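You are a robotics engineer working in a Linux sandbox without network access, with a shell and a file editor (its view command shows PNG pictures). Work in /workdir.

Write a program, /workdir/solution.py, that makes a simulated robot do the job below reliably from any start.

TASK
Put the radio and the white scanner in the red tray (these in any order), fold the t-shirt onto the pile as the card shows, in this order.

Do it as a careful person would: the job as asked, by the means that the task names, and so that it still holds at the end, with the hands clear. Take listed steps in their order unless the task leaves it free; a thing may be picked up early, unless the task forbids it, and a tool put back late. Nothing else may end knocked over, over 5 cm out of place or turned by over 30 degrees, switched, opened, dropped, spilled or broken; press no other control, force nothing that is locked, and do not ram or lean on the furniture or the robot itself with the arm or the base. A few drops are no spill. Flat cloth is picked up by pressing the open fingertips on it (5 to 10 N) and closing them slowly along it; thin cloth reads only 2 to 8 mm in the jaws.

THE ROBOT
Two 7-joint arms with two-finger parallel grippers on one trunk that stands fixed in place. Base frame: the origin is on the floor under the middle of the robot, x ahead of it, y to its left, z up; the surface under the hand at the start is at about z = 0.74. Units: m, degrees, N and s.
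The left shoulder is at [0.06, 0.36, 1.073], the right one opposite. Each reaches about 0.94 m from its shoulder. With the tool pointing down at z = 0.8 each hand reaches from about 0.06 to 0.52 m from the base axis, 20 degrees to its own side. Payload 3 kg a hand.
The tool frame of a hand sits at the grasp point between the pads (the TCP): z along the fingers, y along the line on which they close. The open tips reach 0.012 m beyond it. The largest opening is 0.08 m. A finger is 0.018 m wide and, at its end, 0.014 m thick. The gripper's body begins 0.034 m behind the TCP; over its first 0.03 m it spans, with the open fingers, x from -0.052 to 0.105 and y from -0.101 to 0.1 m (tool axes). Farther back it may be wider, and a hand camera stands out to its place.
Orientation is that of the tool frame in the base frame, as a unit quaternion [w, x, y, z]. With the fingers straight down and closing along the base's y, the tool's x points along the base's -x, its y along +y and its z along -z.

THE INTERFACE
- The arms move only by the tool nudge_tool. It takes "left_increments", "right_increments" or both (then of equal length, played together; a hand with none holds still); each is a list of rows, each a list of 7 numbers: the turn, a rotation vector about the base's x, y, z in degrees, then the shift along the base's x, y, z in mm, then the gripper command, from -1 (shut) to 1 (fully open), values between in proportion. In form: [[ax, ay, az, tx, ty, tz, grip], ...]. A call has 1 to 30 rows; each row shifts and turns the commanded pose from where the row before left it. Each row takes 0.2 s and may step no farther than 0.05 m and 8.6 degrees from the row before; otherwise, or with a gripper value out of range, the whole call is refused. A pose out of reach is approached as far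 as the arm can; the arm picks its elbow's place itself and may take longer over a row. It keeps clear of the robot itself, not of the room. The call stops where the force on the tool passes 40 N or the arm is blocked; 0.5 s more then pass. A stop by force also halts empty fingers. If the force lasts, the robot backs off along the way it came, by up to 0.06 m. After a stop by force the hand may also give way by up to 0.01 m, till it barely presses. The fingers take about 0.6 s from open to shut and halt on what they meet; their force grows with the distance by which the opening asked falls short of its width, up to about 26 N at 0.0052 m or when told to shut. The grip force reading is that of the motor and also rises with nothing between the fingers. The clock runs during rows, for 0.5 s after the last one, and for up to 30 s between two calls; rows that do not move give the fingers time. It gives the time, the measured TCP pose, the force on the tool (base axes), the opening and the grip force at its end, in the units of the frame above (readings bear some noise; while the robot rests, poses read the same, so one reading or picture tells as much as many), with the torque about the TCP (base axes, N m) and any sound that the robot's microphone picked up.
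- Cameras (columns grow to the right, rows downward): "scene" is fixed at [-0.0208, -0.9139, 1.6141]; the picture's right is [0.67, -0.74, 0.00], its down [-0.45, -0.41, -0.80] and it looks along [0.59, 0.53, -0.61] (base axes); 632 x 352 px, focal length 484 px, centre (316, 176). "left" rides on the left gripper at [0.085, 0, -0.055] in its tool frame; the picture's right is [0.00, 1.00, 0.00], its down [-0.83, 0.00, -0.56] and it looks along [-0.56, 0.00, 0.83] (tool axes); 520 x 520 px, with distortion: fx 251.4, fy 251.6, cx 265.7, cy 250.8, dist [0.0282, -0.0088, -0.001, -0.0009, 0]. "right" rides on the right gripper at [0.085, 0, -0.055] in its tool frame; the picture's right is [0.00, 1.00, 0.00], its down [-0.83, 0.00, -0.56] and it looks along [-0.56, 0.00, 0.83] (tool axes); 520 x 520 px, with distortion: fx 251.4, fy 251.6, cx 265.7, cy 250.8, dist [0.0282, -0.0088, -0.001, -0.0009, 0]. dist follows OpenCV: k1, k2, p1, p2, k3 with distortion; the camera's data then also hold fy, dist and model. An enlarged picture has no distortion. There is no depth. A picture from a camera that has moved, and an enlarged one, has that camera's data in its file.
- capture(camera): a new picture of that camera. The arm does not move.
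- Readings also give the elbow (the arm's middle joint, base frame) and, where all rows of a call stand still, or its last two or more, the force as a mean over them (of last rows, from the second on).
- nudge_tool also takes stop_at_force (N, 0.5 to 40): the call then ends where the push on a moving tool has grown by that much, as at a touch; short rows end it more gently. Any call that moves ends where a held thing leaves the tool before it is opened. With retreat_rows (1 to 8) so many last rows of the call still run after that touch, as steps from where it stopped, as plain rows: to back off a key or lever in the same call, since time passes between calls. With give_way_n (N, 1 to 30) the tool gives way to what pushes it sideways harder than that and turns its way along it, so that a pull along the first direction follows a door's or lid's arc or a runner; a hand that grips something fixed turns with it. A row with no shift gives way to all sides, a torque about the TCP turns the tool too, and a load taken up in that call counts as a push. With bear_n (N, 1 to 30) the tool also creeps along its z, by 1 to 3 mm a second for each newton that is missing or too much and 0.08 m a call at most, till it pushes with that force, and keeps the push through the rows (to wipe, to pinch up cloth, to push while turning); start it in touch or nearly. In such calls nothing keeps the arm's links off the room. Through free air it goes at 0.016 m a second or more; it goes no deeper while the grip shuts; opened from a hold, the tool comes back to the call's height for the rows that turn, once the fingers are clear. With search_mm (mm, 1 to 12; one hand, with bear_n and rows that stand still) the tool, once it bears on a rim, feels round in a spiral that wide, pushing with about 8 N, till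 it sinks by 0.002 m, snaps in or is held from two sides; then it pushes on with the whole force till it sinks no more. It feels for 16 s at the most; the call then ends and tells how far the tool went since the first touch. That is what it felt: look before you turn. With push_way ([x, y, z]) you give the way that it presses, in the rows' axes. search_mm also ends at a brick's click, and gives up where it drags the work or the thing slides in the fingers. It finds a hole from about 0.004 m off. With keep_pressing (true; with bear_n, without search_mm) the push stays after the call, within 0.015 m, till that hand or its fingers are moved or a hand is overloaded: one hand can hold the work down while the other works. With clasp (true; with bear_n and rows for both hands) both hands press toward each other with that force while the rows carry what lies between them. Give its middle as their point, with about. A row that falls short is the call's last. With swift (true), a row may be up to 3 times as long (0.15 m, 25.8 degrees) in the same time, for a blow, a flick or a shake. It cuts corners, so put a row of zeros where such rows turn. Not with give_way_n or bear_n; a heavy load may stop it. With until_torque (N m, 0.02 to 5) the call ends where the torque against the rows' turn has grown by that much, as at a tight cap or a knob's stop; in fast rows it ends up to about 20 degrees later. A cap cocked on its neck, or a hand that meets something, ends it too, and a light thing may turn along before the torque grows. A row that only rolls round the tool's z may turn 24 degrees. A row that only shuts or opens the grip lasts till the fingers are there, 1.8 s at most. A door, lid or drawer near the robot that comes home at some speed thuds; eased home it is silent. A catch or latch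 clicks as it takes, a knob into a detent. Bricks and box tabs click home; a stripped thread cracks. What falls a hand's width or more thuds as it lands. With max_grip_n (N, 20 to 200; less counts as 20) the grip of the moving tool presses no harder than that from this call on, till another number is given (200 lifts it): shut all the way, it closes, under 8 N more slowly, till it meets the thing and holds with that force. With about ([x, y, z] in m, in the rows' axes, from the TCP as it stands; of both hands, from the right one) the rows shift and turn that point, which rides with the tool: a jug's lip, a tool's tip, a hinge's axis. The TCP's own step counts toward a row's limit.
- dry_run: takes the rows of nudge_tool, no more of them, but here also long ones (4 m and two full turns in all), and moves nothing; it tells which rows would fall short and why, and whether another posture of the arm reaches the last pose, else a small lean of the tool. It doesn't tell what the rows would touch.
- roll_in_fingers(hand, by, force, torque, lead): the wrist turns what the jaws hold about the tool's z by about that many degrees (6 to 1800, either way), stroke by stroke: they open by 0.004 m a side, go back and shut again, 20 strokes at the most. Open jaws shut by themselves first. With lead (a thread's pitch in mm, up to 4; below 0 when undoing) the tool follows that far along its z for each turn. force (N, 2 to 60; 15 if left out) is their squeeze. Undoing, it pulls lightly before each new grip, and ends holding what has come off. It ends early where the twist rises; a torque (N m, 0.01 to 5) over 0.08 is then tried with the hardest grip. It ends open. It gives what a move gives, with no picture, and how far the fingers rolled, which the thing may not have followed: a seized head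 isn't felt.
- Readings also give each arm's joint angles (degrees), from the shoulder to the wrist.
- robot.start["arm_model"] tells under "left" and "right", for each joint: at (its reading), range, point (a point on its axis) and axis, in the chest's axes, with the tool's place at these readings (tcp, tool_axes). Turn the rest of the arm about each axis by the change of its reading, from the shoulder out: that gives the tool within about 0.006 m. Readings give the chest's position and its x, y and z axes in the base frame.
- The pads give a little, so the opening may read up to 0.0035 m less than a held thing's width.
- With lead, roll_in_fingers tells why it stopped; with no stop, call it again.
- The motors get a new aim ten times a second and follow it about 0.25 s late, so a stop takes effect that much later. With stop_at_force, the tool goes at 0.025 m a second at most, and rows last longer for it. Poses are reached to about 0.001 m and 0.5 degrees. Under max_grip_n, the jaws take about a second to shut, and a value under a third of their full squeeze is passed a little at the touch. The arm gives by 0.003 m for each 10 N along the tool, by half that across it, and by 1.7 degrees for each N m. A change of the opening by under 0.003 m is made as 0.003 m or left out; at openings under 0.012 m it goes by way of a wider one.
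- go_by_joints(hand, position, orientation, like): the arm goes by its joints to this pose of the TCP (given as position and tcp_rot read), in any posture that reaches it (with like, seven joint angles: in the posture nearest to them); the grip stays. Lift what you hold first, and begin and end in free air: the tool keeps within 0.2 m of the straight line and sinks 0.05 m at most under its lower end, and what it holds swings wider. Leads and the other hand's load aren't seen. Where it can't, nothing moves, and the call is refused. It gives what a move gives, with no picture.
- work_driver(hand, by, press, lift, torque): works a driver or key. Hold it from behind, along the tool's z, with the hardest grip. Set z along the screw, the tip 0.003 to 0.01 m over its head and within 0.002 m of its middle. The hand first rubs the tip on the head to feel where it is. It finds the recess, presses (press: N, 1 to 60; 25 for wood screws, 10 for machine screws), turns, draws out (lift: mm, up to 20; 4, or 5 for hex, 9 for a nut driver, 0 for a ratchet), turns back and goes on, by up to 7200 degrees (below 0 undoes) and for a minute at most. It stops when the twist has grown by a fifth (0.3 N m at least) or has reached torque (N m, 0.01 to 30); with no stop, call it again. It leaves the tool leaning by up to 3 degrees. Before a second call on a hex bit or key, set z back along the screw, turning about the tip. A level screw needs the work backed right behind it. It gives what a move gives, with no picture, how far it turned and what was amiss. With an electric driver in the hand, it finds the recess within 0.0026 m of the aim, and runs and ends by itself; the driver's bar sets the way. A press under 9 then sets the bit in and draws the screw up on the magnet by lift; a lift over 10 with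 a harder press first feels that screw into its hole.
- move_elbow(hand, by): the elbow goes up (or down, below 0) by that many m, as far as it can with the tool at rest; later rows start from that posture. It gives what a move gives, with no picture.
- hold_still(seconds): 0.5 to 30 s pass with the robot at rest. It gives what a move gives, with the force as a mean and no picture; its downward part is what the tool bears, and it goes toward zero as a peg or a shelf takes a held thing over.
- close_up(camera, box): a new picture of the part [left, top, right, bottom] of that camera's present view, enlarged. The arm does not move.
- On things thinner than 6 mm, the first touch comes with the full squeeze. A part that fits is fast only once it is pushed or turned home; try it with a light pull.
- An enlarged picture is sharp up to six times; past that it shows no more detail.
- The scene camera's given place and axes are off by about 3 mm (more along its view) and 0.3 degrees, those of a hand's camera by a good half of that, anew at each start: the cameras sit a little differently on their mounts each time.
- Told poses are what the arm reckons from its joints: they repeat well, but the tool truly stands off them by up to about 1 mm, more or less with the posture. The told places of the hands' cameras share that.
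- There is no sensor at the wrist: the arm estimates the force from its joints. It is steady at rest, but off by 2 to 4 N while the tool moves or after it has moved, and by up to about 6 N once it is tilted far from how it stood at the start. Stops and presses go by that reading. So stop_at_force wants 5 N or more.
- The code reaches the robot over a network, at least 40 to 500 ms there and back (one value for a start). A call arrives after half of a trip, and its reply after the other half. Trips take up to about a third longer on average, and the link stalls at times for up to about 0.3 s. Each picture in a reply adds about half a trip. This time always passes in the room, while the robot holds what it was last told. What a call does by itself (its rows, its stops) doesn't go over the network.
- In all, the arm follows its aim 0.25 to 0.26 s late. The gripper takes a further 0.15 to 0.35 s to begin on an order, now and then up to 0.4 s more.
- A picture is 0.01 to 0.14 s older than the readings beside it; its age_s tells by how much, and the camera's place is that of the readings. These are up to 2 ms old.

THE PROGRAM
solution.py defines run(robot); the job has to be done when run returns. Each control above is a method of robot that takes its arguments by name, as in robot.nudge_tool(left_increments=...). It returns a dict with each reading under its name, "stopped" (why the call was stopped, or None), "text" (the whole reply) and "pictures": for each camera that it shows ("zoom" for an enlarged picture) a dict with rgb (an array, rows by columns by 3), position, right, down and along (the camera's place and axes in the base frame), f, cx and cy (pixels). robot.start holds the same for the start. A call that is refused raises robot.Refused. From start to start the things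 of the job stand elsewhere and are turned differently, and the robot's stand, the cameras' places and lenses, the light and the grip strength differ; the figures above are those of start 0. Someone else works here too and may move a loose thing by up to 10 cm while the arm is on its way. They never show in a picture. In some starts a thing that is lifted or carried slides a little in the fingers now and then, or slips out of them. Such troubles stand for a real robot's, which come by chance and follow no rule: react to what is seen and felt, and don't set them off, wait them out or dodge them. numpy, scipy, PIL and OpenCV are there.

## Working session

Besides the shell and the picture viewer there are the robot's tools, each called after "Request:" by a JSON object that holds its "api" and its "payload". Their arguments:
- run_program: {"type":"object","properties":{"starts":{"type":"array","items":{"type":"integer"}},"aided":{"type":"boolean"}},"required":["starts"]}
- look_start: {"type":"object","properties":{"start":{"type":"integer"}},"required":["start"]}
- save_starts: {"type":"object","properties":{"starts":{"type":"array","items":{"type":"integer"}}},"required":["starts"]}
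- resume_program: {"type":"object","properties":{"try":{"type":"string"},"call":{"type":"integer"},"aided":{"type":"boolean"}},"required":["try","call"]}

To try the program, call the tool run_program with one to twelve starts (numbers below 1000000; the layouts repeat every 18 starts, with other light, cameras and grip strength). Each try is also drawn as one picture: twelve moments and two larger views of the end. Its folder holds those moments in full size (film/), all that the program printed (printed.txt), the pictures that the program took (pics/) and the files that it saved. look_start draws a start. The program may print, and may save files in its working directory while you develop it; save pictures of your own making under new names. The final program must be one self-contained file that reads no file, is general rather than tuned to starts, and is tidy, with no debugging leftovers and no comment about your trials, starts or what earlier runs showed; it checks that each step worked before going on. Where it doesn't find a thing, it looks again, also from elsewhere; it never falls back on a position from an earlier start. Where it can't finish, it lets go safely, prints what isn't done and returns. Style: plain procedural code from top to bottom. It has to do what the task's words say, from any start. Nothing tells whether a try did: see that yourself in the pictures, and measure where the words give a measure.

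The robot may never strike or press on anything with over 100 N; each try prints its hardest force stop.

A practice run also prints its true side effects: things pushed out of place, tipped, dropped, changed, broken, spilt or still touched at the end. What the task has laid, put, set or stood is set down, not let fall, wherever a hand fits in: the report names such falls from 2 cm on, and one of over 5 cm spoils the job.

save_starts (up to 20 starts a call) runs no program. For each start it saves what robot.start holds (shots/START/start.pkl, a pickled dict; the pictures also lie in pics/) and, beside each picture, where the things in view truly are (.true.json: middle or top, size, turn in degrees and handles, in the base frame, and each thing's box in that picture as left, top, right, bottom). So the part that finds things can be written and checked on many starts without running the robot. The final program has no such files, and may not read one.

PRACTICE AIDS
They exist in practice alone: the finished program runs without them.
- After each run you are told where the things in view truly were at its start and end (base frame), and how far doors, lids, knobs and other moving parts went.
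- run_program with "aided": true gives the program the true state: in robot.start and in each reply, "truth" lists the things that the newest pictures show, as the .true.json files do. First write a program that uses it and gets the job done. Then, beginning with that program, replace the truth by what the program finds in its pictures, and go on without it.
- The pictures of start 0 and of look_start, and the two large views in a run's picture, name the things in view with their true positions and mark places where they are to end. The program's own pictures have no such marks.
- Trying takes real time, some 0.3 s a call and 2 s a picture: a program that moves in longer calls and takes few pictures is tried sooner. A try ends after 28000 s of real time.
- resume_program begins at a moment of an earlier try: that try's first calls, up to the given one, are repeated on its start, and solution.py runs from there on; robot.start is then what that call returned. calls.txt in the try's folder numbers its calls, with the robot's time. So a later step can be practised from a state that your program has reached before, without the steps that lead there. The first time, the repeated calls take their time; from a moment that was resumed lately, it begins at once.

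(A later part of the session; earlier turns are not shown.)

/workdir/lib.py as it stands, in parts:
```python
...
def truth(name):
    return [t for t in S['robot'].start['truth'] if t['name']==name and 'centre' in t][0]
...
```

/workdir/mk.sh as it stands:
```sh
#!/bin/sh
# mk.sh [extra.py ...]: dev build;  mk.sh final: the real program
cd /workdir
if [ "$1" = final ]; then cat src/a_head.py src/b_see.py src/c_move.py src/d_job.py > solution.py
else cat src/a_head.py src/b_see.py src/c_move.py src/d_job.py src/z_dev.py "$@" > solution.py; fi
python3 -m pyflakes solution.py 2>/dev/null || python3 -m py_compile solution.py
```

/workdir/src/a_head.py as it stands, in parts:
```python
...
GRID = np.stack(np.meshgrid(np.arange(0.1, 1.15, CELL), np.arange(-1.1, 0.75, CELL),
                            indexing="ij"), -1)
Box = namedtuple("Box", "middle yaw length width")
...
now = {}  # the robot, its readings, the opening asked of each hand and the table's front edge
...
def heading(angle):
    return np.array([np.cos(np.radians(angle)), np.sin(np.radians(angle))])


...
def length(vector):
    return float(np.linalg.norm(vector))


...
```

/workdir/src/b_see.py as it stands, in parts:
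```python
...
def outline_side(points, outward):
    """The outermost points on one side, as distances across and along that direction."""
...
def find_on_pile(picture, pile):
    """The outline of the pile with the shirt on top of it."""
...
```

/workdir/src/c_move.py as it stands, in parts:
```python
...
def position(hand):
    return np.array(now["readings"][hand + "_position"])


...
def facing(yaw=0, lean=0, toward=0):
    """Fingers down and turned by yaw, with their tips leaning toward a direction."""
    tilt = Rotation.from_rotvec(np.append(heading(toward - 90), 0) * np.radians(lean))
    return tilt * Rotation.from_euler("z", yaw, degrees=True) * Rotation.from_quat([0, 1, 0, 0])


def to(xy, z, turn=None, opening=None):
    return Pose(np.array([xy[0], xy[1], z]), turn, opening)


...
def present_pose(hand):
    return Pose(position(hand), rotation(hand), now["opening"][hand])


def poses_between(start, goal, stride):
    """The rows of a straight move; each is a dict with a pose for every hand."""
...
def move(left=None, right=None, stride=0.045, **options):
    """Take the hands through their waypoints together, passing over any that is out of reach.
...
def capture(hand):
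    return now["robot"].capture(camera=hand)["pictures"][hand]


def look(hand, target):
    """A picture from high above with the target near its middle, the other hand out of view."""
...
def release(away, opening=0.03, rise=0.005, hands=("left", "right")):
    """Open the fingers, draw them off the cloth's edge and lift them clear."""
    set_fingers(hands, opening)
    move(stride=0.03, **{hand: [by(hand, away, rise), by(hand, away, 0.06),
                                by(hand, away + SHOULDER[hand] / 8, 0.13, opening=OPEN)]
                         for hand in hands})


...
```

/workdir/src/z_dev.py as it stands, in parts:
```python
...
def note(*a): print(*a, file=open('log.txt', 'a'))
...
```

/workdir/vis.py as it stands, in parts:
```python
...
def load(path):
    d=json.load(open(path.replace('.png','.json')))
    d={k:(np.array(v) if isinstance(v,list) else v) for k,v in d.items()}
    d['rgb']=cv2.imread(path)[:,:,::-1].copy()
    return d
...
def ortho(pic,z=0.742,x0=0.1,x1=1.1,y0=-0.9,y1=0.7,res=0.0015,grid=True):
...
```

View /workdir/tmp/hang.png

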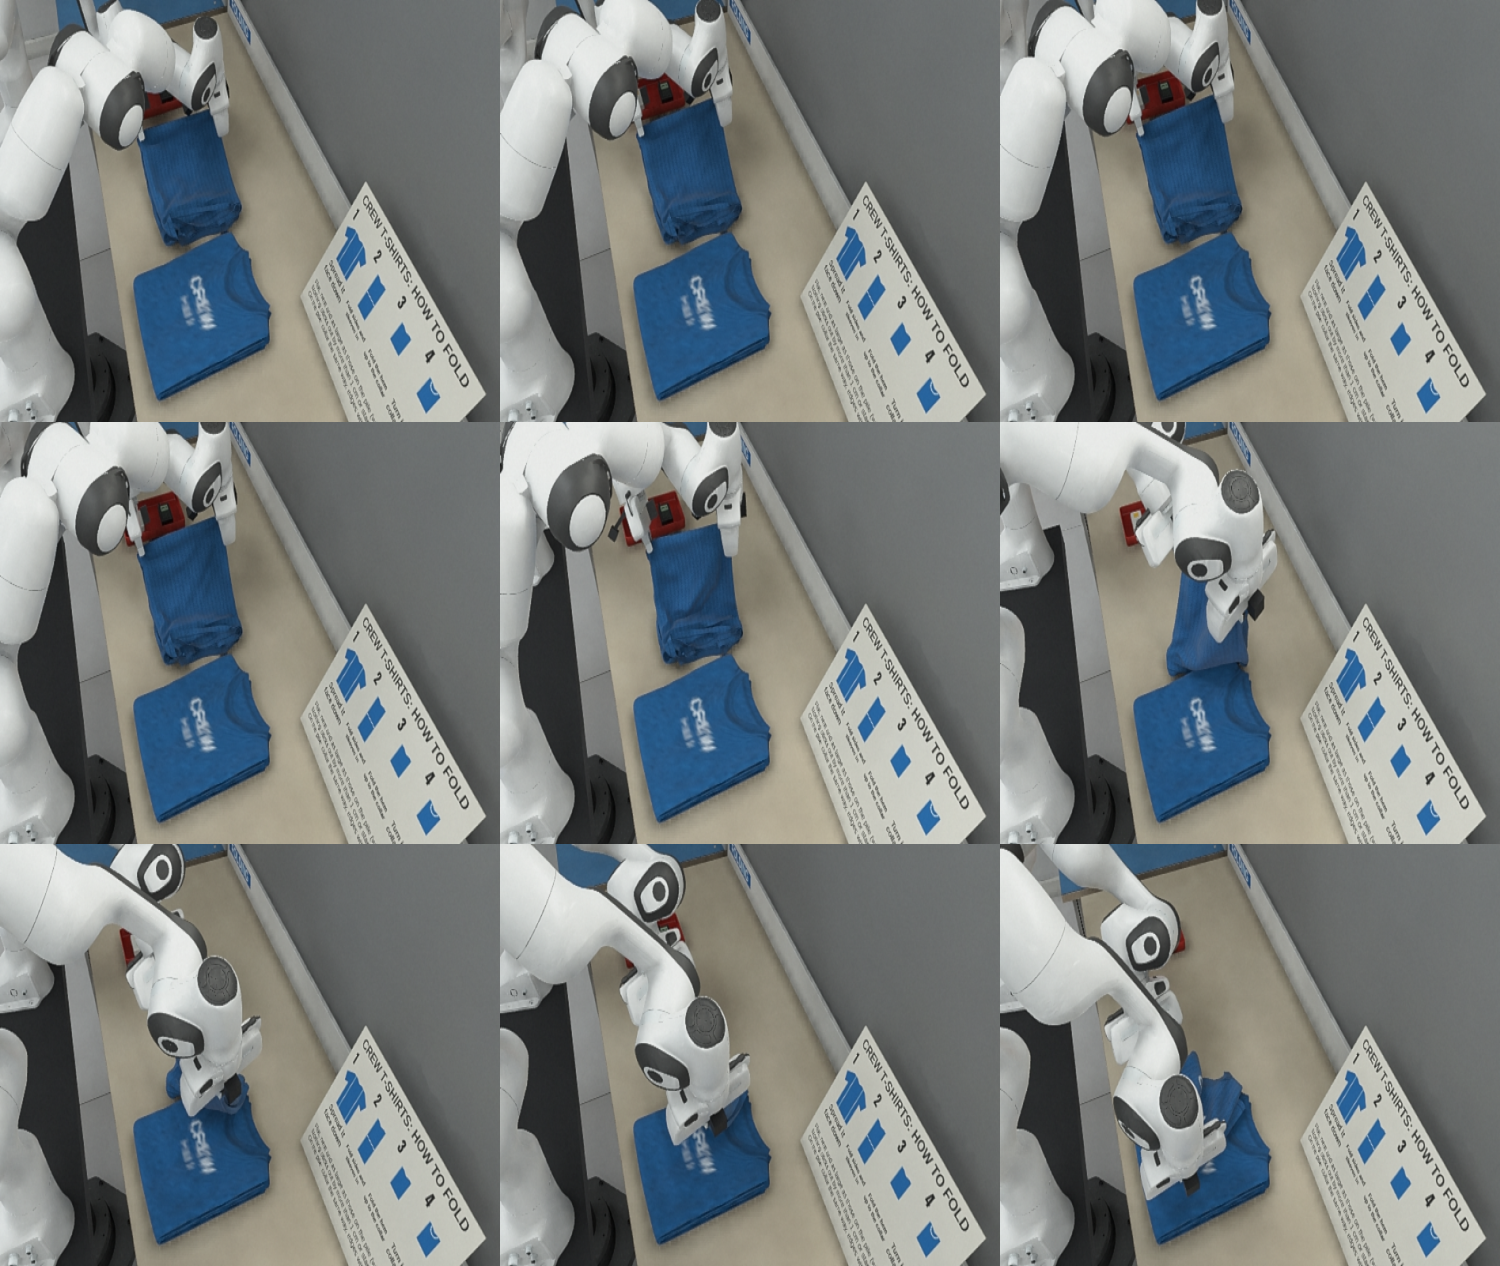

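```bash
cd /workdir && cat > tmp/x_dry.py <<'E'
def mkpaths(LL, RL=((20,60),(20,60),(20,60),(18,60),(15,60))):
    pile = Box(np.array([0.4922, -0.3658]), 1.7584, 0.3528, 0.2742); yaw = -0.86
    near_hold, far_hold = position("left")[:2], position("right")[:2]
    start, half = (near_hold + far_hold) / 2, length(far_hold - near_hold) / 2 + 0.003
    lay_yaw = pile.yaw
    up, ahead = heading(yaw - 90), heading(lay_yaw)
    front = pile.middle - heading(pile.yaw) * pile.length / 2
    lifted, hanging = start + 0.26 * up, front + (pile.length + 0.02) * ahead
    paths = {"left": [], "right": []}
    for (xy, z, share), ll, rl in zip(((start + 0.02 * up, 0.85, 0), (start + 0.12 * up, 1.02, 0), (lifted, 1.17, 0), ((lifted + hanging) / 2, 1.17, 0.5), (hanging, 1.15, 1)), LL, RL):
        across = yaw + share * (lay_yaw - 91 - yaw)
        paths["left"].append(to(xy - half * heading(across), z, facing(across, *ll), 0))
        paths["right"].append(to(xy + half * heading(across), z, facing(across, *rl), 0))
    return paths
def dry(tag, paths, stride, n=5):
    rows = [{h: present_pose(h) for h in paths}]
    for i in range(n): rows += poses_between(rows[-1], {h: paths[h][i] for h in paths}, stride)
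    kw = {h + "_increments": [[*(b[h].turn * a[h].turn.inv()).as_rotvec(degrees=True).tolist(), *(1000 * (b[h].at - a[h].at)).tolist(), -1] for a, b in zip(rows, rows[1:])][:30] for h in paths}
    r = now["robot"].dry_run(**kw)
    note(tag, len(rows) - 1, r["text"][:330].replace("\n", " | "))
def main(robot):
    now.update(robot=robot, readings=robot.start, opening={"left": 0, "right": 0})
    note(robot.start["left_joint angles"], robot.start["right_joint angles"])
    L0 = ((30,-75),(30,-75),(30,-75),(42,-60),(55,-45))
    for st, n in ((0.035, 5), (0.03, 5), (0.035, 2), (0.03, 2), (0.035, 3)): dry((st, n), mkpaths(L0), st, n)
    for a in ((20,-75),(12,-75),(30,-45),(20,-45),(20,-100),(30,-100),(0,0)): dry(a, mkpaths((a,a,(30,-75),(42,-60),(55,-45))), 0.035)
    move(stride=0.035, **mkpaths(L0))
    note(now["readings"]["left_joint angles"], now["readings"]["right_joint angles"])
E
./mk.sh tmp/x_dry.py; python3 - <<'E'
import pickle,glob
s=pickle.load(open(sorted(glob.glob('/workdir/shots/*/start.pkl'))[0],'rb'))
m=s['arm_model']['left']; print(m.keys() if isinstance(m,dict) else type(m)); print(str(m)[:1500])
E
```

```text
dict_keys(['at', 'range', 'point', 'axis', 'slides', 'tcp', 'tool_axes'])
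{'at': [3.86, -8.28, 3.71, 134.57, 0.67, 53.71, 7.13], 'range': [[-164.0, 164.0], [-99.0, 99.0], [-164.0, 164.0], [6.0, 174.0], [-164.0, 164.0], [-33.0, 179.0], [-209.0, 119.0]], 'point': [[0.06, 0.36, 0.0], [0.06, 0.36, 0.0], [0.0146, 0.3631, 0.3127], [0.0955, 0.3523, 0.3246], [0.4509, 0.3068, 0.1637], [0.4509, 0.3068, 0.1637], [0.5382, 0.2958, 0.0567]], 'axis': [[0.0, 0.0, -1.0], [0.0673, 0.9977, 0.0], [0.1437, -0.0097, -0.9896], [0.1311, 0.9913, 0.0093], [-0.7997, 0.1002, 0.592], [0.1242, 0.9923, -0.0001], [0.0002, 0.0001, 1.0]], 'slides': [False, False, False, False, False, False, False], 'tcp': [0.5382, 0.2958, -0.0433], 'tool_axes': [[-1.0, 0.0001, 0.0002], [0.0001, 1.0, -0.0001], [-0.0002, -0.0001, -1.0]]}
```

Request:
{"api": "resume_program", "payload": {"try": "runs/024_start324", "call": 101}}

```text
start 324: the program ran to its end; ended at 257 s after 14 calls; force stops 0; side effects: cs pile was pushed out of place; cs tee is still touched; picture: runs/026_start324/film.png
truly, at the start (base frame, m): radio middle [0.536, 0.11, 0.753], turned 100.0 degrees; red tray top [0.52, 0.37, 0.744], turned -90.0 degrees; white scanner middle [0.646, 0.198, 0.751], turned 91.0 degrees; blue t-shirt middle [0.598, -0.207, 0.762], its own corners (two of the hem, then the upper outer ends) [[0.565, -0.283, 0.743], [0.381, -0.166, 0.742], [0.73, 0.066, 0.748], [0.513, -0.348, 0.741]], the middle of its top edge [0.802, -0.24, 0.742], 37% lying open; red tray middle [0.52, 0.37, 0.755], turned -90.0 degrees
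truly, at the end (base frame, m): radio middle [0.573, 0.37, 0.757], turned 90.0 degrees; red tray top [0.52, 0.37, 0.744], turned -90.0 degrees; white scanner middle [0.459, 0.372, 0.755], turned 90.0 degrees; blue t-shirt middle [0.692, -0.354, 0.996], its own corners (two of the hem, then the upper outer ends) [[0.68, -0.274, 0.834], [0.668, -0.486, 0.827], [0.692, -0.459, 0.901], [0.7, -0.256, 0.916]], the middle of its top edge [0.714, -0.337, 0.818], 7% lying open; folding card middle [0.872, -0.647, 0.873], turned -91.0 degrees; folded blue t-shirt middle [0.498, -0.365, 0.769], turned -88.0 degrees
```

```bash
cd /workdir && cut -c1-400 runs/026_start324/log.txt
```

```text
[29.1, 32.0, -11.6, 149.2, -48.5, -32.7, 67.6] [34.9, 67.7, 5.2, 59.0, -15.7, 45.6, 47.7]
(0.035, 5) 29 every row is in reach
(0.03, 5) 32 every row is in reach
(0.035, 2) 9 every row is in reach
(0.03, 2) 11 every row is in reach
(0.035, 3) 15 every row is in reach
(20, -75) 29 every row is in reach
(12, -75) 29 every row is in reach
(30, -45) 29 every row is in reach
(20, -45) 29 every row is in reach
(20, -100) 29 every row is in reach
(30, -100) 29 every row is in reach
(0, 0) 30 every row is in reach
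 13 main:897                     t=256/101 l [ 0.686 -0.225  1.149] F[1.4, 2.8, -1.0] o0.0072 r [ 0.689 -0.494  1.146] F[1.0, 0.4, 0.3] o0.0072 
[7.0, 49.4, 52.4, 72.5, -65.4, 24.1, -11.6] [-20.3, 12.7, 4.8, 92.5, 14.0, 71.9, 69.6]
 14                              PIC scene
```

```bash
cd /workdir; cat > tmp/x_hang.py <<'E'
RUN = int(_os.getcwd().split('/')[-1].split('_')[0])
def report(pile, tag):
    r = now["robot"].robot.capture(camera="right")
    t = [t for t in r["truth"] if t["name"] == "blue t-shirt"][0]
    f = lambda c: [int(1000 * (np.array(c[:2]) - pile.middle) @ heading(pile.yaw + a)) for a in (0, 90)] + [int(1000 * (c[2] - 0.779))]
    note("RES", tag, "own", [f(c) for c in t["own_corners"]], "neck", f(t["neck"]), "top", int(1000 * (t["top_z"] - 0.779)))
    pts = GRID[find_on_pile(r["pictures"]["right"], pile)] - pile.middle
    for side in (90, -90):
        along, out = outline_side(pts, pile.yaw + side)
        note('RES   side', side, [int(1000 * np.interp(x * -np.sign(side), along, out)) for x in np.arange(-0.15, 0.16, 0.03)])
def main(robot):
    now.update(robot=robot, readings=robot.start, opening={"left": 0, "right": 0})
    v = VARS[RUN - FIRST]
    pile = Box(np.array([0.4922, -0.3658]), 1.7584, 0.3528, 0.2742); yaw = -0.86
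    near_hold, far_hold = position("left")[:2], position("right")[:2]
    start, half = (near_hold + far_hold) / 2, length(far_hold - near_hold) / 2 + 0.003
    lay_yaw = pile.yaw
    up, ahead = heading(yaw - 90), heading(lay_yaw)
    front = pile.middle - heading(pile.yaw) * pile.length / 2
    lifted, hanging = start + 0.26 * up, front + (pile.length + 0.02) * ahead
    paths = {"left": [], "right": []}
    rl = v.get("rl", (15, 60)); sag = v.get("sag", 0)
    for (xy, z, share, left_lean, right_lean, s) in (
            (start + 0.02 * up, 0.85, 0, (30, -75), (20, 60), 0),
            (start + 0.12 * up, 1.02, 0, (30, -75), (20, 60), sag),
            (lifted, v.get("z", 1.17), 0, (30, -75), (20, 60), sag),
            ((lifted + hanging) / 2, v.get("z", 1.17), 0.5, (42, -60), (18, 60), sag),
            (hanging, v.get("z", 1.17) - 0.02, 1, (55, -45), rl, sag),
            (front + 0.27 * ahead, 1.05, 1, (45, -50), rl, sag),
            (front + 0.13 * ahead, 0.94, 1, (30, -65), (15, 75), sag / 2),
            (front + 0.06 * ahead, 0.85, 1, (22, -90), (18, 90), 0),
            (front + 0.028 * ahead, 0.808, 1, (22, -90), (18, 90), 0)):
        across = yaw + share * (lay_yaw - 91 - yaw)
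        paths["left"].append(to(xy - (half - s) * heading(across), z, facing(across, *left_lean)))
        paths["right"].append(to(xy + (half - s) * heading(across), z, facing(across, *right_lean)))
    if v.get("fast"):
        move(stride=0.049, **{h: p[:7] for h, p in paths.items()})
        move(stride=0.025, **{h: p[7:] for h, p in paths.items()})
    else:
        move(stride=0.035, **{h: p[:5] for h, p in paths.items()})
        move(stride=0.025, **{h: p[5:] for h, p in paths.items()})
    release(-0.05 * ahead, 0.04, 0.01)
    look("right", pile.middle)
    report(pile, v)
FIRST = 27
VARS = [dict(sag=0.012), dict(rl=(45, 20)), dict(fast=1), dict(sag=-0.004)]
E
./mk.sh tmp/x_hang.py
```

```text
(no output)
```

Request:
{"api": "resume_program", "payload": {"try": "runs/024_start324", "call": 101, "aided": true}}

```text
start 324: the program ran to its end; ended at 268 s after 9 calls; force stops 0; side effects: cs pile was pushed out of place; picture: runs/027_start324/film.png
truly, at the start (base frame, m): radio middle [0.536, 0.11, 0.753], turned 100.0 degrees; red tray top [0.52, 0.37, 0.744], turned -90.0 degrees; white scanner middle [0.646, 0.198, 0.751], turned 91.0 degrees; blue t-shirt middle [0.598, -0.207, 0.762], its own corners (two of the hem, then the upper outer ends) [[0.565, -0.283, 0.743], [0.381, -0.166, 0.742], [0.73, 0.066, 0.748], [0.513, -0.348, 0.741]], the middle of its top edge [0.802, -0.24, 0.742], 37% lying open; red tray middle [0.52, 0.37, 0.755], turned -90.0 degrees
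truly, at the end (base frame, m): radio middle [0.573, 0.37, 0.757], turned 90.0 degrees; red tray top [0.52, 0.37, 0.744], turned -90.0 degrees; white scanner middle [0.459, 0.372, 0.755], turned 90.0 degrees; blue t-shirt middle [0.474, -0.366, 0.793], its own corners (two of the hem, then the upper outer ends) [[0.613, -0.28, 0.793], [0.617, -0.508, 0.792], [0.571, -0.454, 0.797], [0.564, -0.282, 0.796]], the middle of its top edge [0.658, -0.354, 0.781], 30% lying open; red tray middle [0.52, 0.37, 0.755], turned -90.0 degrees
```

Request:
{"api": "resume_program", "payload": {"try": "runs/024_start324", "call": 101, "aided": true}}

```text
start 324: the program ran to its end; ended at 270 s after 9 calls; force stops 0; side effects: cs pile was pushed out of place; picture: runs/028_start324/film.png
truly, at the start (base frame, m): radio middle [0.536, 0.11, 0.753], turned 100.0 degrees; red tray top [0.52, 0.37, 0.744], turned -90.0 degrees; white scanner middle [0.646, 0.198, 0.751], turned 91.0 degrees; blue t-shirt middle [0.598, -0.207, 0.762], its own corners (two of the hem, then the upper outer ends) [[0.565, -0.283, 0.743], [0.381, -0.166, 0.742], [0.73, 0.066, 0.748], [0.513, -0.348, 0.741]], the middle of its top edge [0.802, -0.24, 0.742], 37% lying open; red tray middle [0.52, 0.37, 0.755], turned -90.0 degrees
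truly, at the end (base frame, m): radio middle [0.573, 0.37, 0.757], turned 90.0 degrees; red tray top [0.52, 0.37, 0.744], turned -90.0 degrees; white scanner middle [0.459, 0.372, 0.755], turned 90.0 degrees; blue t-shirt middle [0.478, -0.367, 0.791], its own corners (two of the hem, then the upper outer ends) [[0.625, -0.279, 0.79], [0.631, -0.507, 0.78], [0.569, -0.476, 0.798], [0.553, -0.265, 0.807]], the middle of its top edge [0.653, -0.357, 0.781], 30% lying open; red tray middle [0.52, 0.37, 0.755], turned -90.0 degrees
```

Request:
{"api": "resume_program", "payload": {"try": "runs/024_start324", "call": 101, "aided": true}}

```text
start 324: the program ran to its end; ended at 272 s after 10 calls; force stops 0; side effects: cs pile was pushed out of place; picture: runs/029_start324/film.png
truly, at the start (base frame, m): radio middle [0.536, 0.11, 0.753], turned 100.0 degrees; red tray top [0.52, 0.37, 0.744], turned -90.0 degrees; white scanner middle [0.646, 0.198, 0.751], turned 91.0 degrees; blue t-shirt middle [0.598, -0.207, 0.762], its own corners (two of the hem, then the upper outer ends) [[0.565, -0.283, 0.743], [0.381, -0.166, 0.742], [0.73, 0.066, 0.748], [0.513, -0.348, 0.741]], the middle of its top edge [0.802, -0.24, 0.742], 37% lying open; red tray middle [0.52, 0.37, 0.755], turned -90.0 degrees
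truly, at the end (base frame, m): radio middle [0.573, 0.37, 0.757], turned 90.0 degrees; red tray top [0.52, 0.37, 0.744], turned -90.0 degrees; white scanner middle [0.459, 0.372, 0.755], turned 90.0 degrees; blue t-shirt middle [0.479, -0.364, 0.79], its own corners (two of the hem, then the upper outer ends) [[0.637, -0.271, 0.784], [0.616, -0.526, 0.783], [0.573, -0.473, 0.795], [0.562, -0.258, 0.798]], the middle of its top edge [0.658, -0.352, 0.781], 31% lying open; red tray middle [0.52, 0.37, 0.755], turned -90.0 degrees
```

```bash
cd /workdir; grep -h "RES\|SHORT\|STOP" runs/02[789]_start324/log.txt | cut -c1-250
```

```text
RES {'sag': 0.012} own [[123, 82, 14], [120, -145, 13], [76, -90, 18], [74, 81, 17]] neck [166, 6, 2] top 37
RES   side 90 [147, 146, 147, 146, 147, 149, 151, 153, 150, 147, 128]
RES   side -90 [142, 141, 138, 143, 148, 154, 160, 160, 156, 144, 131]
RES {'rl': (45, 20)} own [[135, 82, 11], [134, -145, 1], [73, -112, 19], [63, 98, 28]] neck [160, 3, 2] top 41
RES   side 90 [147, 146, 147, 148, 149, 151, 153, 157, 156, 149, 138]
RES   side -90 [140, 139, 140, 143, 148, 153, 160, 167, 166, 158, 139]
RES {'fast': 1} own [[147, 90, 5], [118, -163, 4], [77, -109, 16], [73, 105, 19]] neck [166, 8, 2] top 38
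RES   side 90 [147, 147, 149, 149, 151, 152, 155, 157, 156, 155, 144]
RES   side -90 [140, 139, 140, 145, 150, 155, 160, 165, 162, 161, 131]
```

```bash
cd /workdir && python3 - <<'E'
import glob,re,cv2,numpy as np
from vis import *
ims=[]
for k in (324,326,334,338):
    d=f'runs/024_start{k}'; lines=open(d+'/log.txt').read().split('\n'); L=[l for l in lines if ' PIC ' in l]
    F=sorted(f for f in glob.glob(d+'/pics/*.png') if not f.split('/')[-1].startswith('000'))[-len(L):]
    f=[f for f,l in zip(F,L) if 'tuck_in' in l][-1]; pic=load(f); c=pic['position'][:2]+[0.03,0]
    a=ortho(pic,z=0.79,x0=c[0]-0.25,x1=c[0]+0.25,y0=c[1]-0.22,y1=c[1]+0.22,res=0.0011)[:454,:400]
    s=cv2.resize(cv2.imread([f for f,l in zip(F,L) if 'side_view' in l][-1])[60:360,60:460],(400,300))
    ims.append(np.vstack([a,s]))
cv2.imwrite('tmp/tuck.png',np.hstack(ims))
E
```

```text
(no output)
```

View /workdir/tmp/tuck.png

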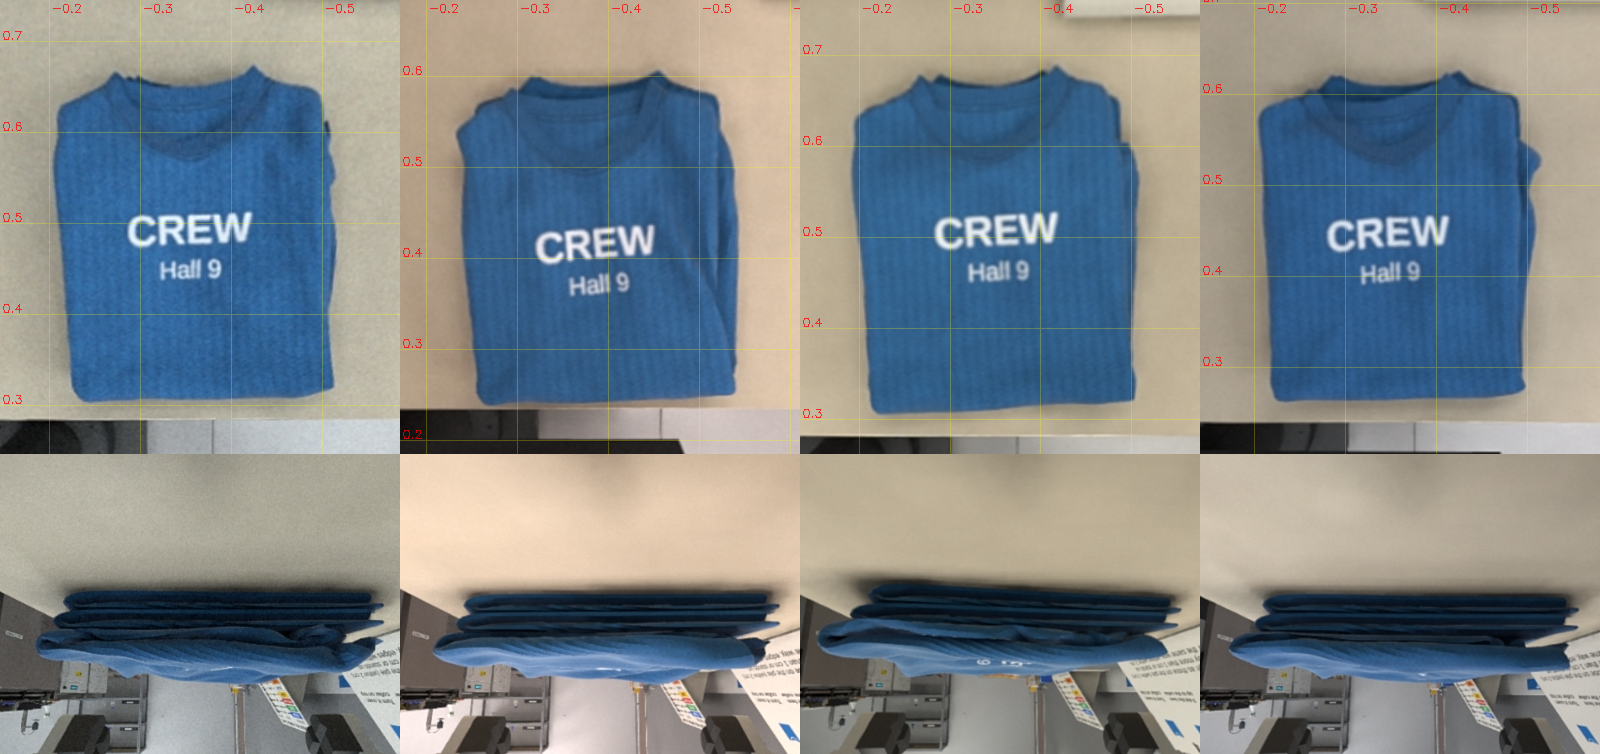

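```bash
cd /workdir && sed -i 's/^FIRST = .*/FIRST = 30/; s/^VARS = .*/VARS = [dict(sag=0.012, rl=(42, 80)), dict(sag=0.028), dict(sag=0.0, rl=(42, 80))]/; s/(42, -60), (18, 60), sag/(42, -60), (25, 80) if "rl" in v else (18, 60), sag/; s/(30, -65), (15, 75), sag/(30, -65), (30, 85) if "rl" in v else (15, 75), sag/' tmp/x_hang.py && ./mk.sh tmp/x_hang.py; python3 skew.py 024 2>&1 | cut -c1-100 | tail -18
```

```text
024_start324 [-15.   0.  -7.  -1.  10.   2.   2.]
024_start325 [ -6.   9.   6.  19.  12. -11.   1.]
024_start326 [-1. 15. 10. 28. 15. 16.  0.]
024_start327 [-7. 10.  2. 14. 12. -0.  4.]
024_start328 [-7. 10.  3. 17. 17. -7.  3.]
024_start331 [-2.  1.  4.  5. -7. -9.  2.]
024_start333 [ 1. 15. 10. 19.  5.  7.  2.]
024_start334 [ -2.  -7.  -6.  -8. -14.  -1.  -1.]
024_start337 [-25. -20. -11.  -9.   2.  -6.  -3.]
024_start338 [-15.   6.  -4.  10.  20.  11.   2.]
024_start340 [ -1.   3.  -5.   7. -22. -10.  -0.]
[[-0.34  0.44  0.31  0.53  1.    0.46  0.45]
 [ 0.03  0.36  0.23  0.34  0.46  1.    0.13]
 [ 0.31  0.71  0.47  0.51  0.45  0.13  1.  ]]
0 [-0.58  0.57] 12.1 12.8
1 [0.57 2.5 ] 11.6 12.8
2 [0.58 4.62] 12.2 12.8
3 [ 0.61 -0.88] 10.9 12.8
```

Request:
{"api": "resume_program", "payload": {"try": "runs/024_start324", "call": 101, "aided": true}}

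```text
start 324: the program ran to its end; ended at 268 s after 9 calls; force stops 0; side effects: cs pile was pushed out of place; picture: runs/030_start324/film.png
truly, at the start (base frame, m): radio middle [0.536, 0.11, 0.753], turned 100.0 degrees; red tray top [0.52, 0.37, 0.744], turned -90.0 degrees; white scanner middle [0.646, 0.198, 0.751], turned 91.0 degrees; blue t-shirt middle [0.598, -0.207, 0.762], its own corners (two of the hem, then the upper outer ends) [[0.565, -0.283, 0.743], [0.381, -0.166, 0.742], [0.73, 0.066, 0.748], [0.513, -0.348, 0.741]], the middle of its top edge [0.802, -0.24, 0.742], 37% lying open; red tray middle [0.52, 0.37, 0.755], turned -90.0 degrees
truly, at the end (base frame, m): radio middle [0.573, 0.37, 0.757], turned 90.0 degrees; red tray top [0.52, 0.37, 0.744], turned -90.0 degrees; white scanner middle [0.459, 0.372, 0.755], turned 90.0 degrees; blue t-shirt middle [0.471, -0.367, 0.792], its own corners (two of the hem, then the upper outer ends) [[0.616, -0.282, 0.785], [0.608, -0.495, 0.797], [0.562, -0.45, 0.8], [0.56, -0.271, 0.797]], the middle of its top edge [0.657, -0.358, 0.781], 30% lying open; red tray middle [0.52, 0.37, 0.755], turned -90.0 degrees
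```

Request:
{"api": "resume_program", "payload": {"try": "runs/024_start324", "call": 101, "aided": true}}

```text
start 324: the program ran to its end; ended at 268 s after 9 calls; force stops 0; side effects: cs pile was pushed out of place; picture: runs/031_start324/film.png
truly, at the start (base frame, m): radio middle [0.536, 0.11, 0.753], turned 100.0 degrees; red tray top [0.52, 0.37, 0.744], turned -90.0 degrees; white scanner middle [0.646, 0.198, 0.751], turned 91.0 degrees; blue t-shirt middle [0.598, -0.207, 0.762], its own corners (two of the hem, then the upper outer ends) [[0.565, -0.283, 0.743], [0.381, -0.166, 0.742], [0.73, 0.066, 0.748], [0.513, -0.348, 0.741]], the middle of its top edge [0.802, -0.24, 0.742], 37% lying open; red tray middle [0.52, 0.37, 0.755], turned -90.0 degrees
truly, at the end (base frame, m): radio middle [0.573, 0.37, 0.757], turned 90.0 degrees; red tray top [0.52, 0.37, 0.744], turned -90.0 degrees; white scanner middle [0.459, 0.372, 0.755], turned 90.0 degrees; blue t-shirt middle [0.476, -0.367, 0.792], its own corners (two of the hem, then the upper outer ends) [[0.614, -0.299, 0.782], [0.616, -0.481, 0.782], [0.573, -0.448, 0.796], [0.561, -0.295, 0.795]], the middle of its top edge [0.661, -0.356, 0.781], 29% lying open; red tray middle [0.52, 0.37, 0.755], turned -90.0 degrees
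```

```bash
cd /workdir; grep -h "RES\|SHORT\|STOP" runs/03[01]_start324/log.txt | cut -c1-250
```

```text
RES {'sag': 0.012, 'rl': (42, 80)} own [[126, 79, 6], [111, -132, 18], [67, -86, 21], [70, 92, 18]] neck [164, 2, 2] top 36
RES   side 90 [147, 146, 147, 146, 147, 148, 149, 151, 150, 145, 136]
RES   side -90 [140, 140, 142, 147, 150, 155, 158, 156, 146, 135, 133]
RES {'sag': 0.028} own [[123, 63, 3], [120, -118, 3], [78, -84, 17], [70, 68, 16]] neck [169, 4, 2] top 37
RES   side 90 [145, 144, 143, 144, 145, 146, 148, 149, 150, 145, 132]
RES   side -90 [140, 139, 138, 141, 146, 151, 154, 150, 142, 140, 131]
```

```bash
cd /workdir && sed -i 's/^FIRST = .*/FIRST = 32/; s/^VARS = .*/VARS = [dict(sag=0.028, rl=(38, 80)), dict(sag=0.045)]/' tmp/x_hang.py && ./mk.sh tmp/x_hang.py
```

```text
(no output)
```

Request:
{"api": "resume_program", "payload": {"try": "runs/024_start324", "call": 101, "aided": true}}

```text
start 324: the program ran to its end; ended at 268 s after 9 calls; force stops 0; side effects: cs pile was pushed out of place; picture: runs/032_start324/film.png
truly, at the start (base frame, m): radio middle [0.536, 0.11, 0.753], turned 100.0 degrees; red tray top [0.52, 0.37, 0.744], turned -90.0 degrees; white scanner middle [0.646, 0.198, 0.751], turned 91.0 degrees; blue t-shirt middle [0.598, -0.207, 0.762], its own corners (two of the hem, then the upper outer ends) [[0.565, -0.283, 0.743], [0.381, -0.166, 0.742], [0.73, 0.066, 0.748], [0.513, -0.348, 0.741]], the middle of its top edge [0.802, -0.24, 0.742], 37% lying open; red tray middle [0.52, 0.37, 0.755], turned -90.0 degrees
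truly, at the end (base frame, m): radio middle [0.573, 0.37, 0.757], turned 90.0 degrees; red tray top [0.52, 0.37, 0.744], turned -90.0 degrees; white scanner middle [0.459, 0.372, 0.755], turned 90.0 degrees; blue t-shirt middle [0.472, -0.365, 0.794], its own corners (two of the hem, then the upper outer ends) [[0.61, -0.298, 0.786], [0.609, -0.482, 0.784], [0.565, -0.436, 0.785], [0.559, -0.291, 0.797]], the middle of its top edge [0.661, -0.355, 0.781], 29% lying open; red tray middle [0.52, 0.37, 0.755], turned -90.0 degrees
```

Request:
{"api": "resume_program", "payload": {"try": "runs/024_start324", "call": 101, "aided": true}}

```text
start 324: the program ran to its end; ended at 276 s after 10 calls; force stops 0; side effects: cs pile was pushed out of place; picture: runs/033_start324/film.png
truly, at the start (base frame, m): radio middle [0.536, 0.11, 0.753], turned 100.0 degrees; red tray top [0.52, 0.37, 0.744], turned -90.0 degrees; white scanner middle [0.646, 0.198, 0.751], turned 91.0 degrees; blue t-shirt middle [0.598, -0.207, 0.762], its own corners (two of the hem, then the upper outer ends) [[0.565, -0.283, 0.743], [0.381, -0.166, 0.742], [0.73, 0.066, 0.748], [0.513, -0.348, 0.741]], the middle of its top edge [0.802, -0.24, 0.742], 37% lying open; red tray middle [0.52, 0.37, 0.755], turned -90.0 degrees
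truly, at the end (base frame, m): radio middle [0.573, 0.37, 0.757], turned 90.0 degrees; red tray top [0.52, 0.37, 0.744], turned -90.0 degrees; white scanner middle [0.459, 0.372, 0.755], turned 90.0 degrees; blue t-shirt middle [0.473, -0.361, 0.794], its own corners (two of the hem, then the upper outer ends) [[0.585, -0.305, 0.785], [0.614, -0.459, 0.784], [0.565, -0.426, 0.796], [0.551, -0.292, 0.81]], the middle of its top edge [0.652, -0.35, 0.781], 27% lying open; red tray middle [0.52, 0.37, 0.755], turned -90.0 degrees
```

```bash
cd /workdir && grep -h "RES\|SHORT\|STOP" runs/03[23]_start324/log.txt | cut -c1-250; python3 - <<'E'
import glob,cv2,numpy as np
from vis import *
ims=[ortho(load(sorted(glob.glob(f'runs/0{n}_start324/pics/*_right.png'))[-1]),z=0.79,x0=0.28,x1=0.72,y0=-0.56,y1=-0.17,res=0.0011) for n in (27,31,32,33)]
cv2.imwrite('tmp/tuck.png',np.hstack(ims))
E
```

```text
RES {'sag': 0.028, 'rl': (38, 80)} own [[119, 64, 7], [113, -119, 5], [70, -72, 6], [69, 72, 18]] neck [169, 5, 2] top 36
RES   side 90 [145, 142, 143, 144, 145, 146, 148, 149, 146, 141, 128]
RES   side -90 [138, 137, 134, 139, 146, 150, 154, 155, 138, 134, 123]
   SHORT left : row 9 (row 9: the arm would meet the other arm; short by 0.006 m and 0.0 degrees) [-62.4, 18.3, 100.8, 141.1, 2.2, 18.7, 32.5] [5.6, 22.1, 26.2, 105.4, 0.7, 37.6, 29.4]
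RES {'sag': 0.045} own [[94, 57, 6], [118, -96, 5], [70, -62, 17], [61, 71, 31]] neck [160, 10, 2] top 42
RES   side 90 [143, 140, 139, 140, 141, 142, 144, 147, 146, 137, 106]
RES   side -90 [138, 134, 130, 131, 132, 133, 136, 134, 136, 135, 115]
```

View /workdir/tmp/tuck.png

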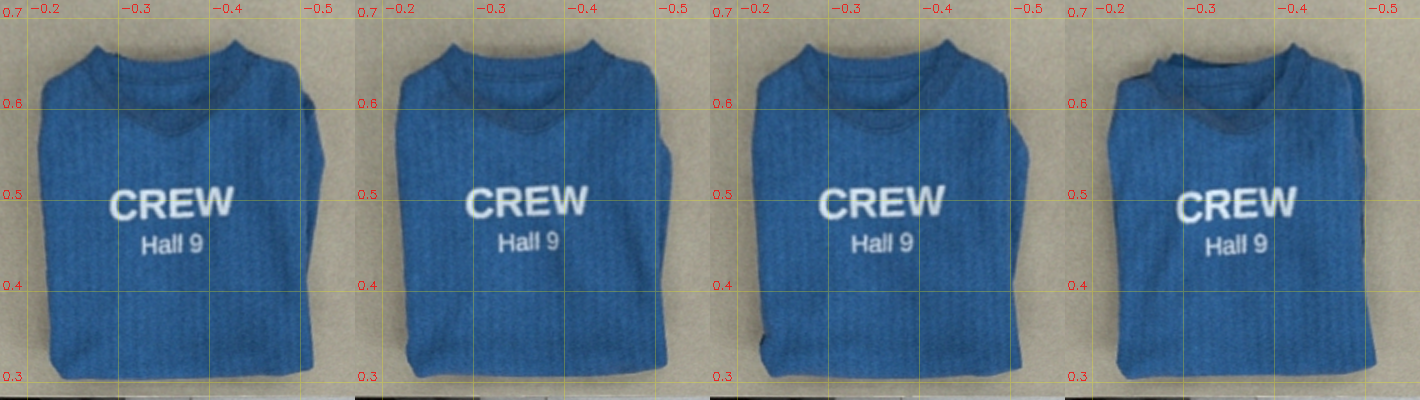

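```bash
cd /workdir; python3 - <<'E'
import glob,json,cv2,numpy as np
from vis import *
ims=[]
for k in (324,333):
    d=f'runs/024_start{k}'; lines=open(d+'/log.txt').read().split('\n'); L=[l for l in lines if ' PIC ' in l]
    F=sorted(f for f in glob.glob(d+'/pics/*.png') if not f.split('/')[-1].startswith('000'))[-len(L):]
    T=[json.loads(l) for l in open(d+'/truth.txt')]
    i=[j for j,l in enumerate(L) if 'tuck_in' in l][0]
    for j,z in ((i-1,0.775),(i,0.787)):
        n=int(L[j].split()[0]); P=[t for m,t in T if m==int(L[i-1].split()[0]) and t['name'].startswith('folded')]
        c=P[0]['centre']; x1,y1,res=c[0]+0.22,c[1]+0.18,0.0009
        im=ortho(load(F[j]),z=z,x0=c[0]-0.22,x1=x1,y0=c[1]-0.18,y1=y1,res=res,grid=False)[:488,:399].copy()
        for t in P:
            a=np.radians(t['yaw']); u=np.array([np.cos(a),np.sin(a)])*t['size'][0]/2; v=np.array([-np.sin(a),np.cos(a)])*t['size'][1]/2
            q=[np.array(t['centre'][:2])+s*u+r*v for s,r in ((1,1),(1,-1),(-1,-1),(-1,1))]
            cv2.polylines(im,[np.int32([[(y1-p[1])/res,(x1-p[0])/res] for p in q])],True,(0,0,255) if t['centre'][2]>0.76 else (0,200,0),1)
        ims.append(im)
    print([(t['centre'],t['size'],t['yaw']) for t in P])
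cv2.imwrite('tmp/box.png',np.hstack(ims))
E
```

```text
Traceback (most recent call last):
  File "<stdin>", line 11, in <module>
IndexError: list index out of range
```

View /workdir/tmp/box.png

```text
The path /workdir/tmp/box.png does not exist. Please provide a valid path.
```

```bash
cd /workdir && python3 - <<'E'
import glob,json,cv2,numpy as np
from vis import *
ims=[]
for k in (324,333):
    d=f'runs/024_start{k}'; lines=open(d+'/log.txt').read().split('\n'); L=[l for l in lines if ' PIC ' in l]
    F=sorted(f for f in glob.glob(d+'/pics/*.png') if not f.split('/')[-1].startswith('000'))[-len(L):]
    T=[json.loads(l) for l in open(d+'/truth.txt')]
    i=[j for j,l in enumerate(L) if 'tuck_in' in l][0]
    n=int(L[i-1].split()[0]); print(n,[(m,t['name'],t['centre']) for m,t in T if m==n])
    for j,z in ((i-2,0.775),(len(L)-3,0.787)):
        n=int(L[j].split()[0]); P=[t for m,t in T if m==n and t['name'].startswith('folded')] or [t for m,t in T if t['name'].startswith('folded')][-2:]
        if j==i-2: P=[t for m,t in T if m<=n and t['name'].startswith('folded')][:2]
        c=P[0]['centre']; x1,y1,res=c[0]+0.22,c[1]+0.18,0.0009
        im=ortho(load(F[j]),z=z,x0=c[0]-0.22,x1=x1,y0=c[1]-0.18,y1=y1,res=res,grid=False)[:488,:399].copy()
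        for t in P:
            a=np.radians(t['yaw']); u=np.array([np.cos(a),np.sin(a)])*t['size'][0]/2; v=np.array([-np.sin(a),np.cos(a)])*t['size'][1]/2
            q=[np.array(t['centre'][:2])+s*u+r*v for s,r in ((1,1),(1,-1),(-1,-1),(-1,1))]
            cv2.polylines(im,[np.int32([[(y1-p[1])/res,(x1-p[0])/res] for p in q])],True,(0,0,255) if t['centre'][2]>0.76 else (0,200,0),1)
        ims.append(im)
        print([(t['centre'],t['size'],t['yaw']) for t in P])
cv2.imwrite('tmp/box.png',np.hstack(ims))
E
```

```text
Traceback (most recent call last):
  File "<stdin>", line 9, in <module>
KeyError: 'centre'
```

View /workdir/tmp/box.png

```text
The path /workdir/tmp/box.png does not exist. Please provide a valid path.
```

```bash
cd /workdir && python3 - <<'E'
import glob,json,cv2,numpy as np
from vis import *
ims=[]
for k in (324,333):
    d=f'runs/024_start{k}'; lines=open(d+'/log.txt').read().split('\n'); L=[l for l in lines if ' PIC ' in l]
    F=sorted(f for f in glob.glob(d+'/pics/*.png') if not f.split('/')[-1].startswith('000'))[-len(L):]
    T=[(m,t) for m,t in map(json.loads,open(d+'/truth.txt')) if t['name'].startswith('folded')]
    i=[j for j,l in enumerate(L) if 'tuck_in' in l][0]
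    for j,z in ((i-2,0.775),(len(L)-3,0.787)):
        P=[[t for m,t in (T if j==i-2 else T[::-1]) if (t['centre'][2]>0.76)==top][0] for top in (True,False)]
        c=P[0]['centre']; x1,y1,res=c[0]+0.22,c[1]+0.18,0.0009
        im=ortho(load(F[j]),z=z,x0=c[0]-0.22,x1=x1,y0=c[1]-0.18,y1=y1,res=res,grid=False)[:488,:399].copy()
        for t in P:
            a=np.radians(t['yaw']); u=np.array([np.cos(a),np.sin(a)])*t['size'][0]/2; v=np.array([-np.sin(a),np.cos(a)])*t['size'][1]/2
            q=[np.array(t['centre'][:2])+s*u+r*v for s,r in ((1,1),(1,-1),(-1,-1),(-1,1))]
            cv2.polylines(im,[np.int32([[(y1-p[1])/res,(x1-p[0])/res] for p in q])],True,(0,0,255) if t['centre'][2]>0.76 else (0,200,0),1)
        ims.append(im)
        print([(t['centre'],t['size'],t['yaw']) for t in P])
cv2.imwrite('tmp/box.png',np.hstack(ims))
E
```

```text
[([0.5, -0.624, 0.769], [0.286, 0.372, 0.02], -90.0), ([0.517, -0.62, 0.749], [0.286, 0.372, 0.02], -93.0)]
[([0.501, -0.622, 0.769], [0.286, 0.372, 0.02], -90.0), ([0.517, -0.628, 0.749], [0.286, 0.372, 0.02], -92.0)]
[([0.449, -0.623, 0.769], [0.286, 0.372, 0.02], -82.0), ([0.463, -0.609, 0.749], [0.286, 0.372, 0.02], -85.0)]
[([0.458, -0.625, 0.769], [0.286, 0.372, 0.02], -82.0), ([0.47, -0.618, 0.749], [0.286, 0.372, 0.02], -83.0)]
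```

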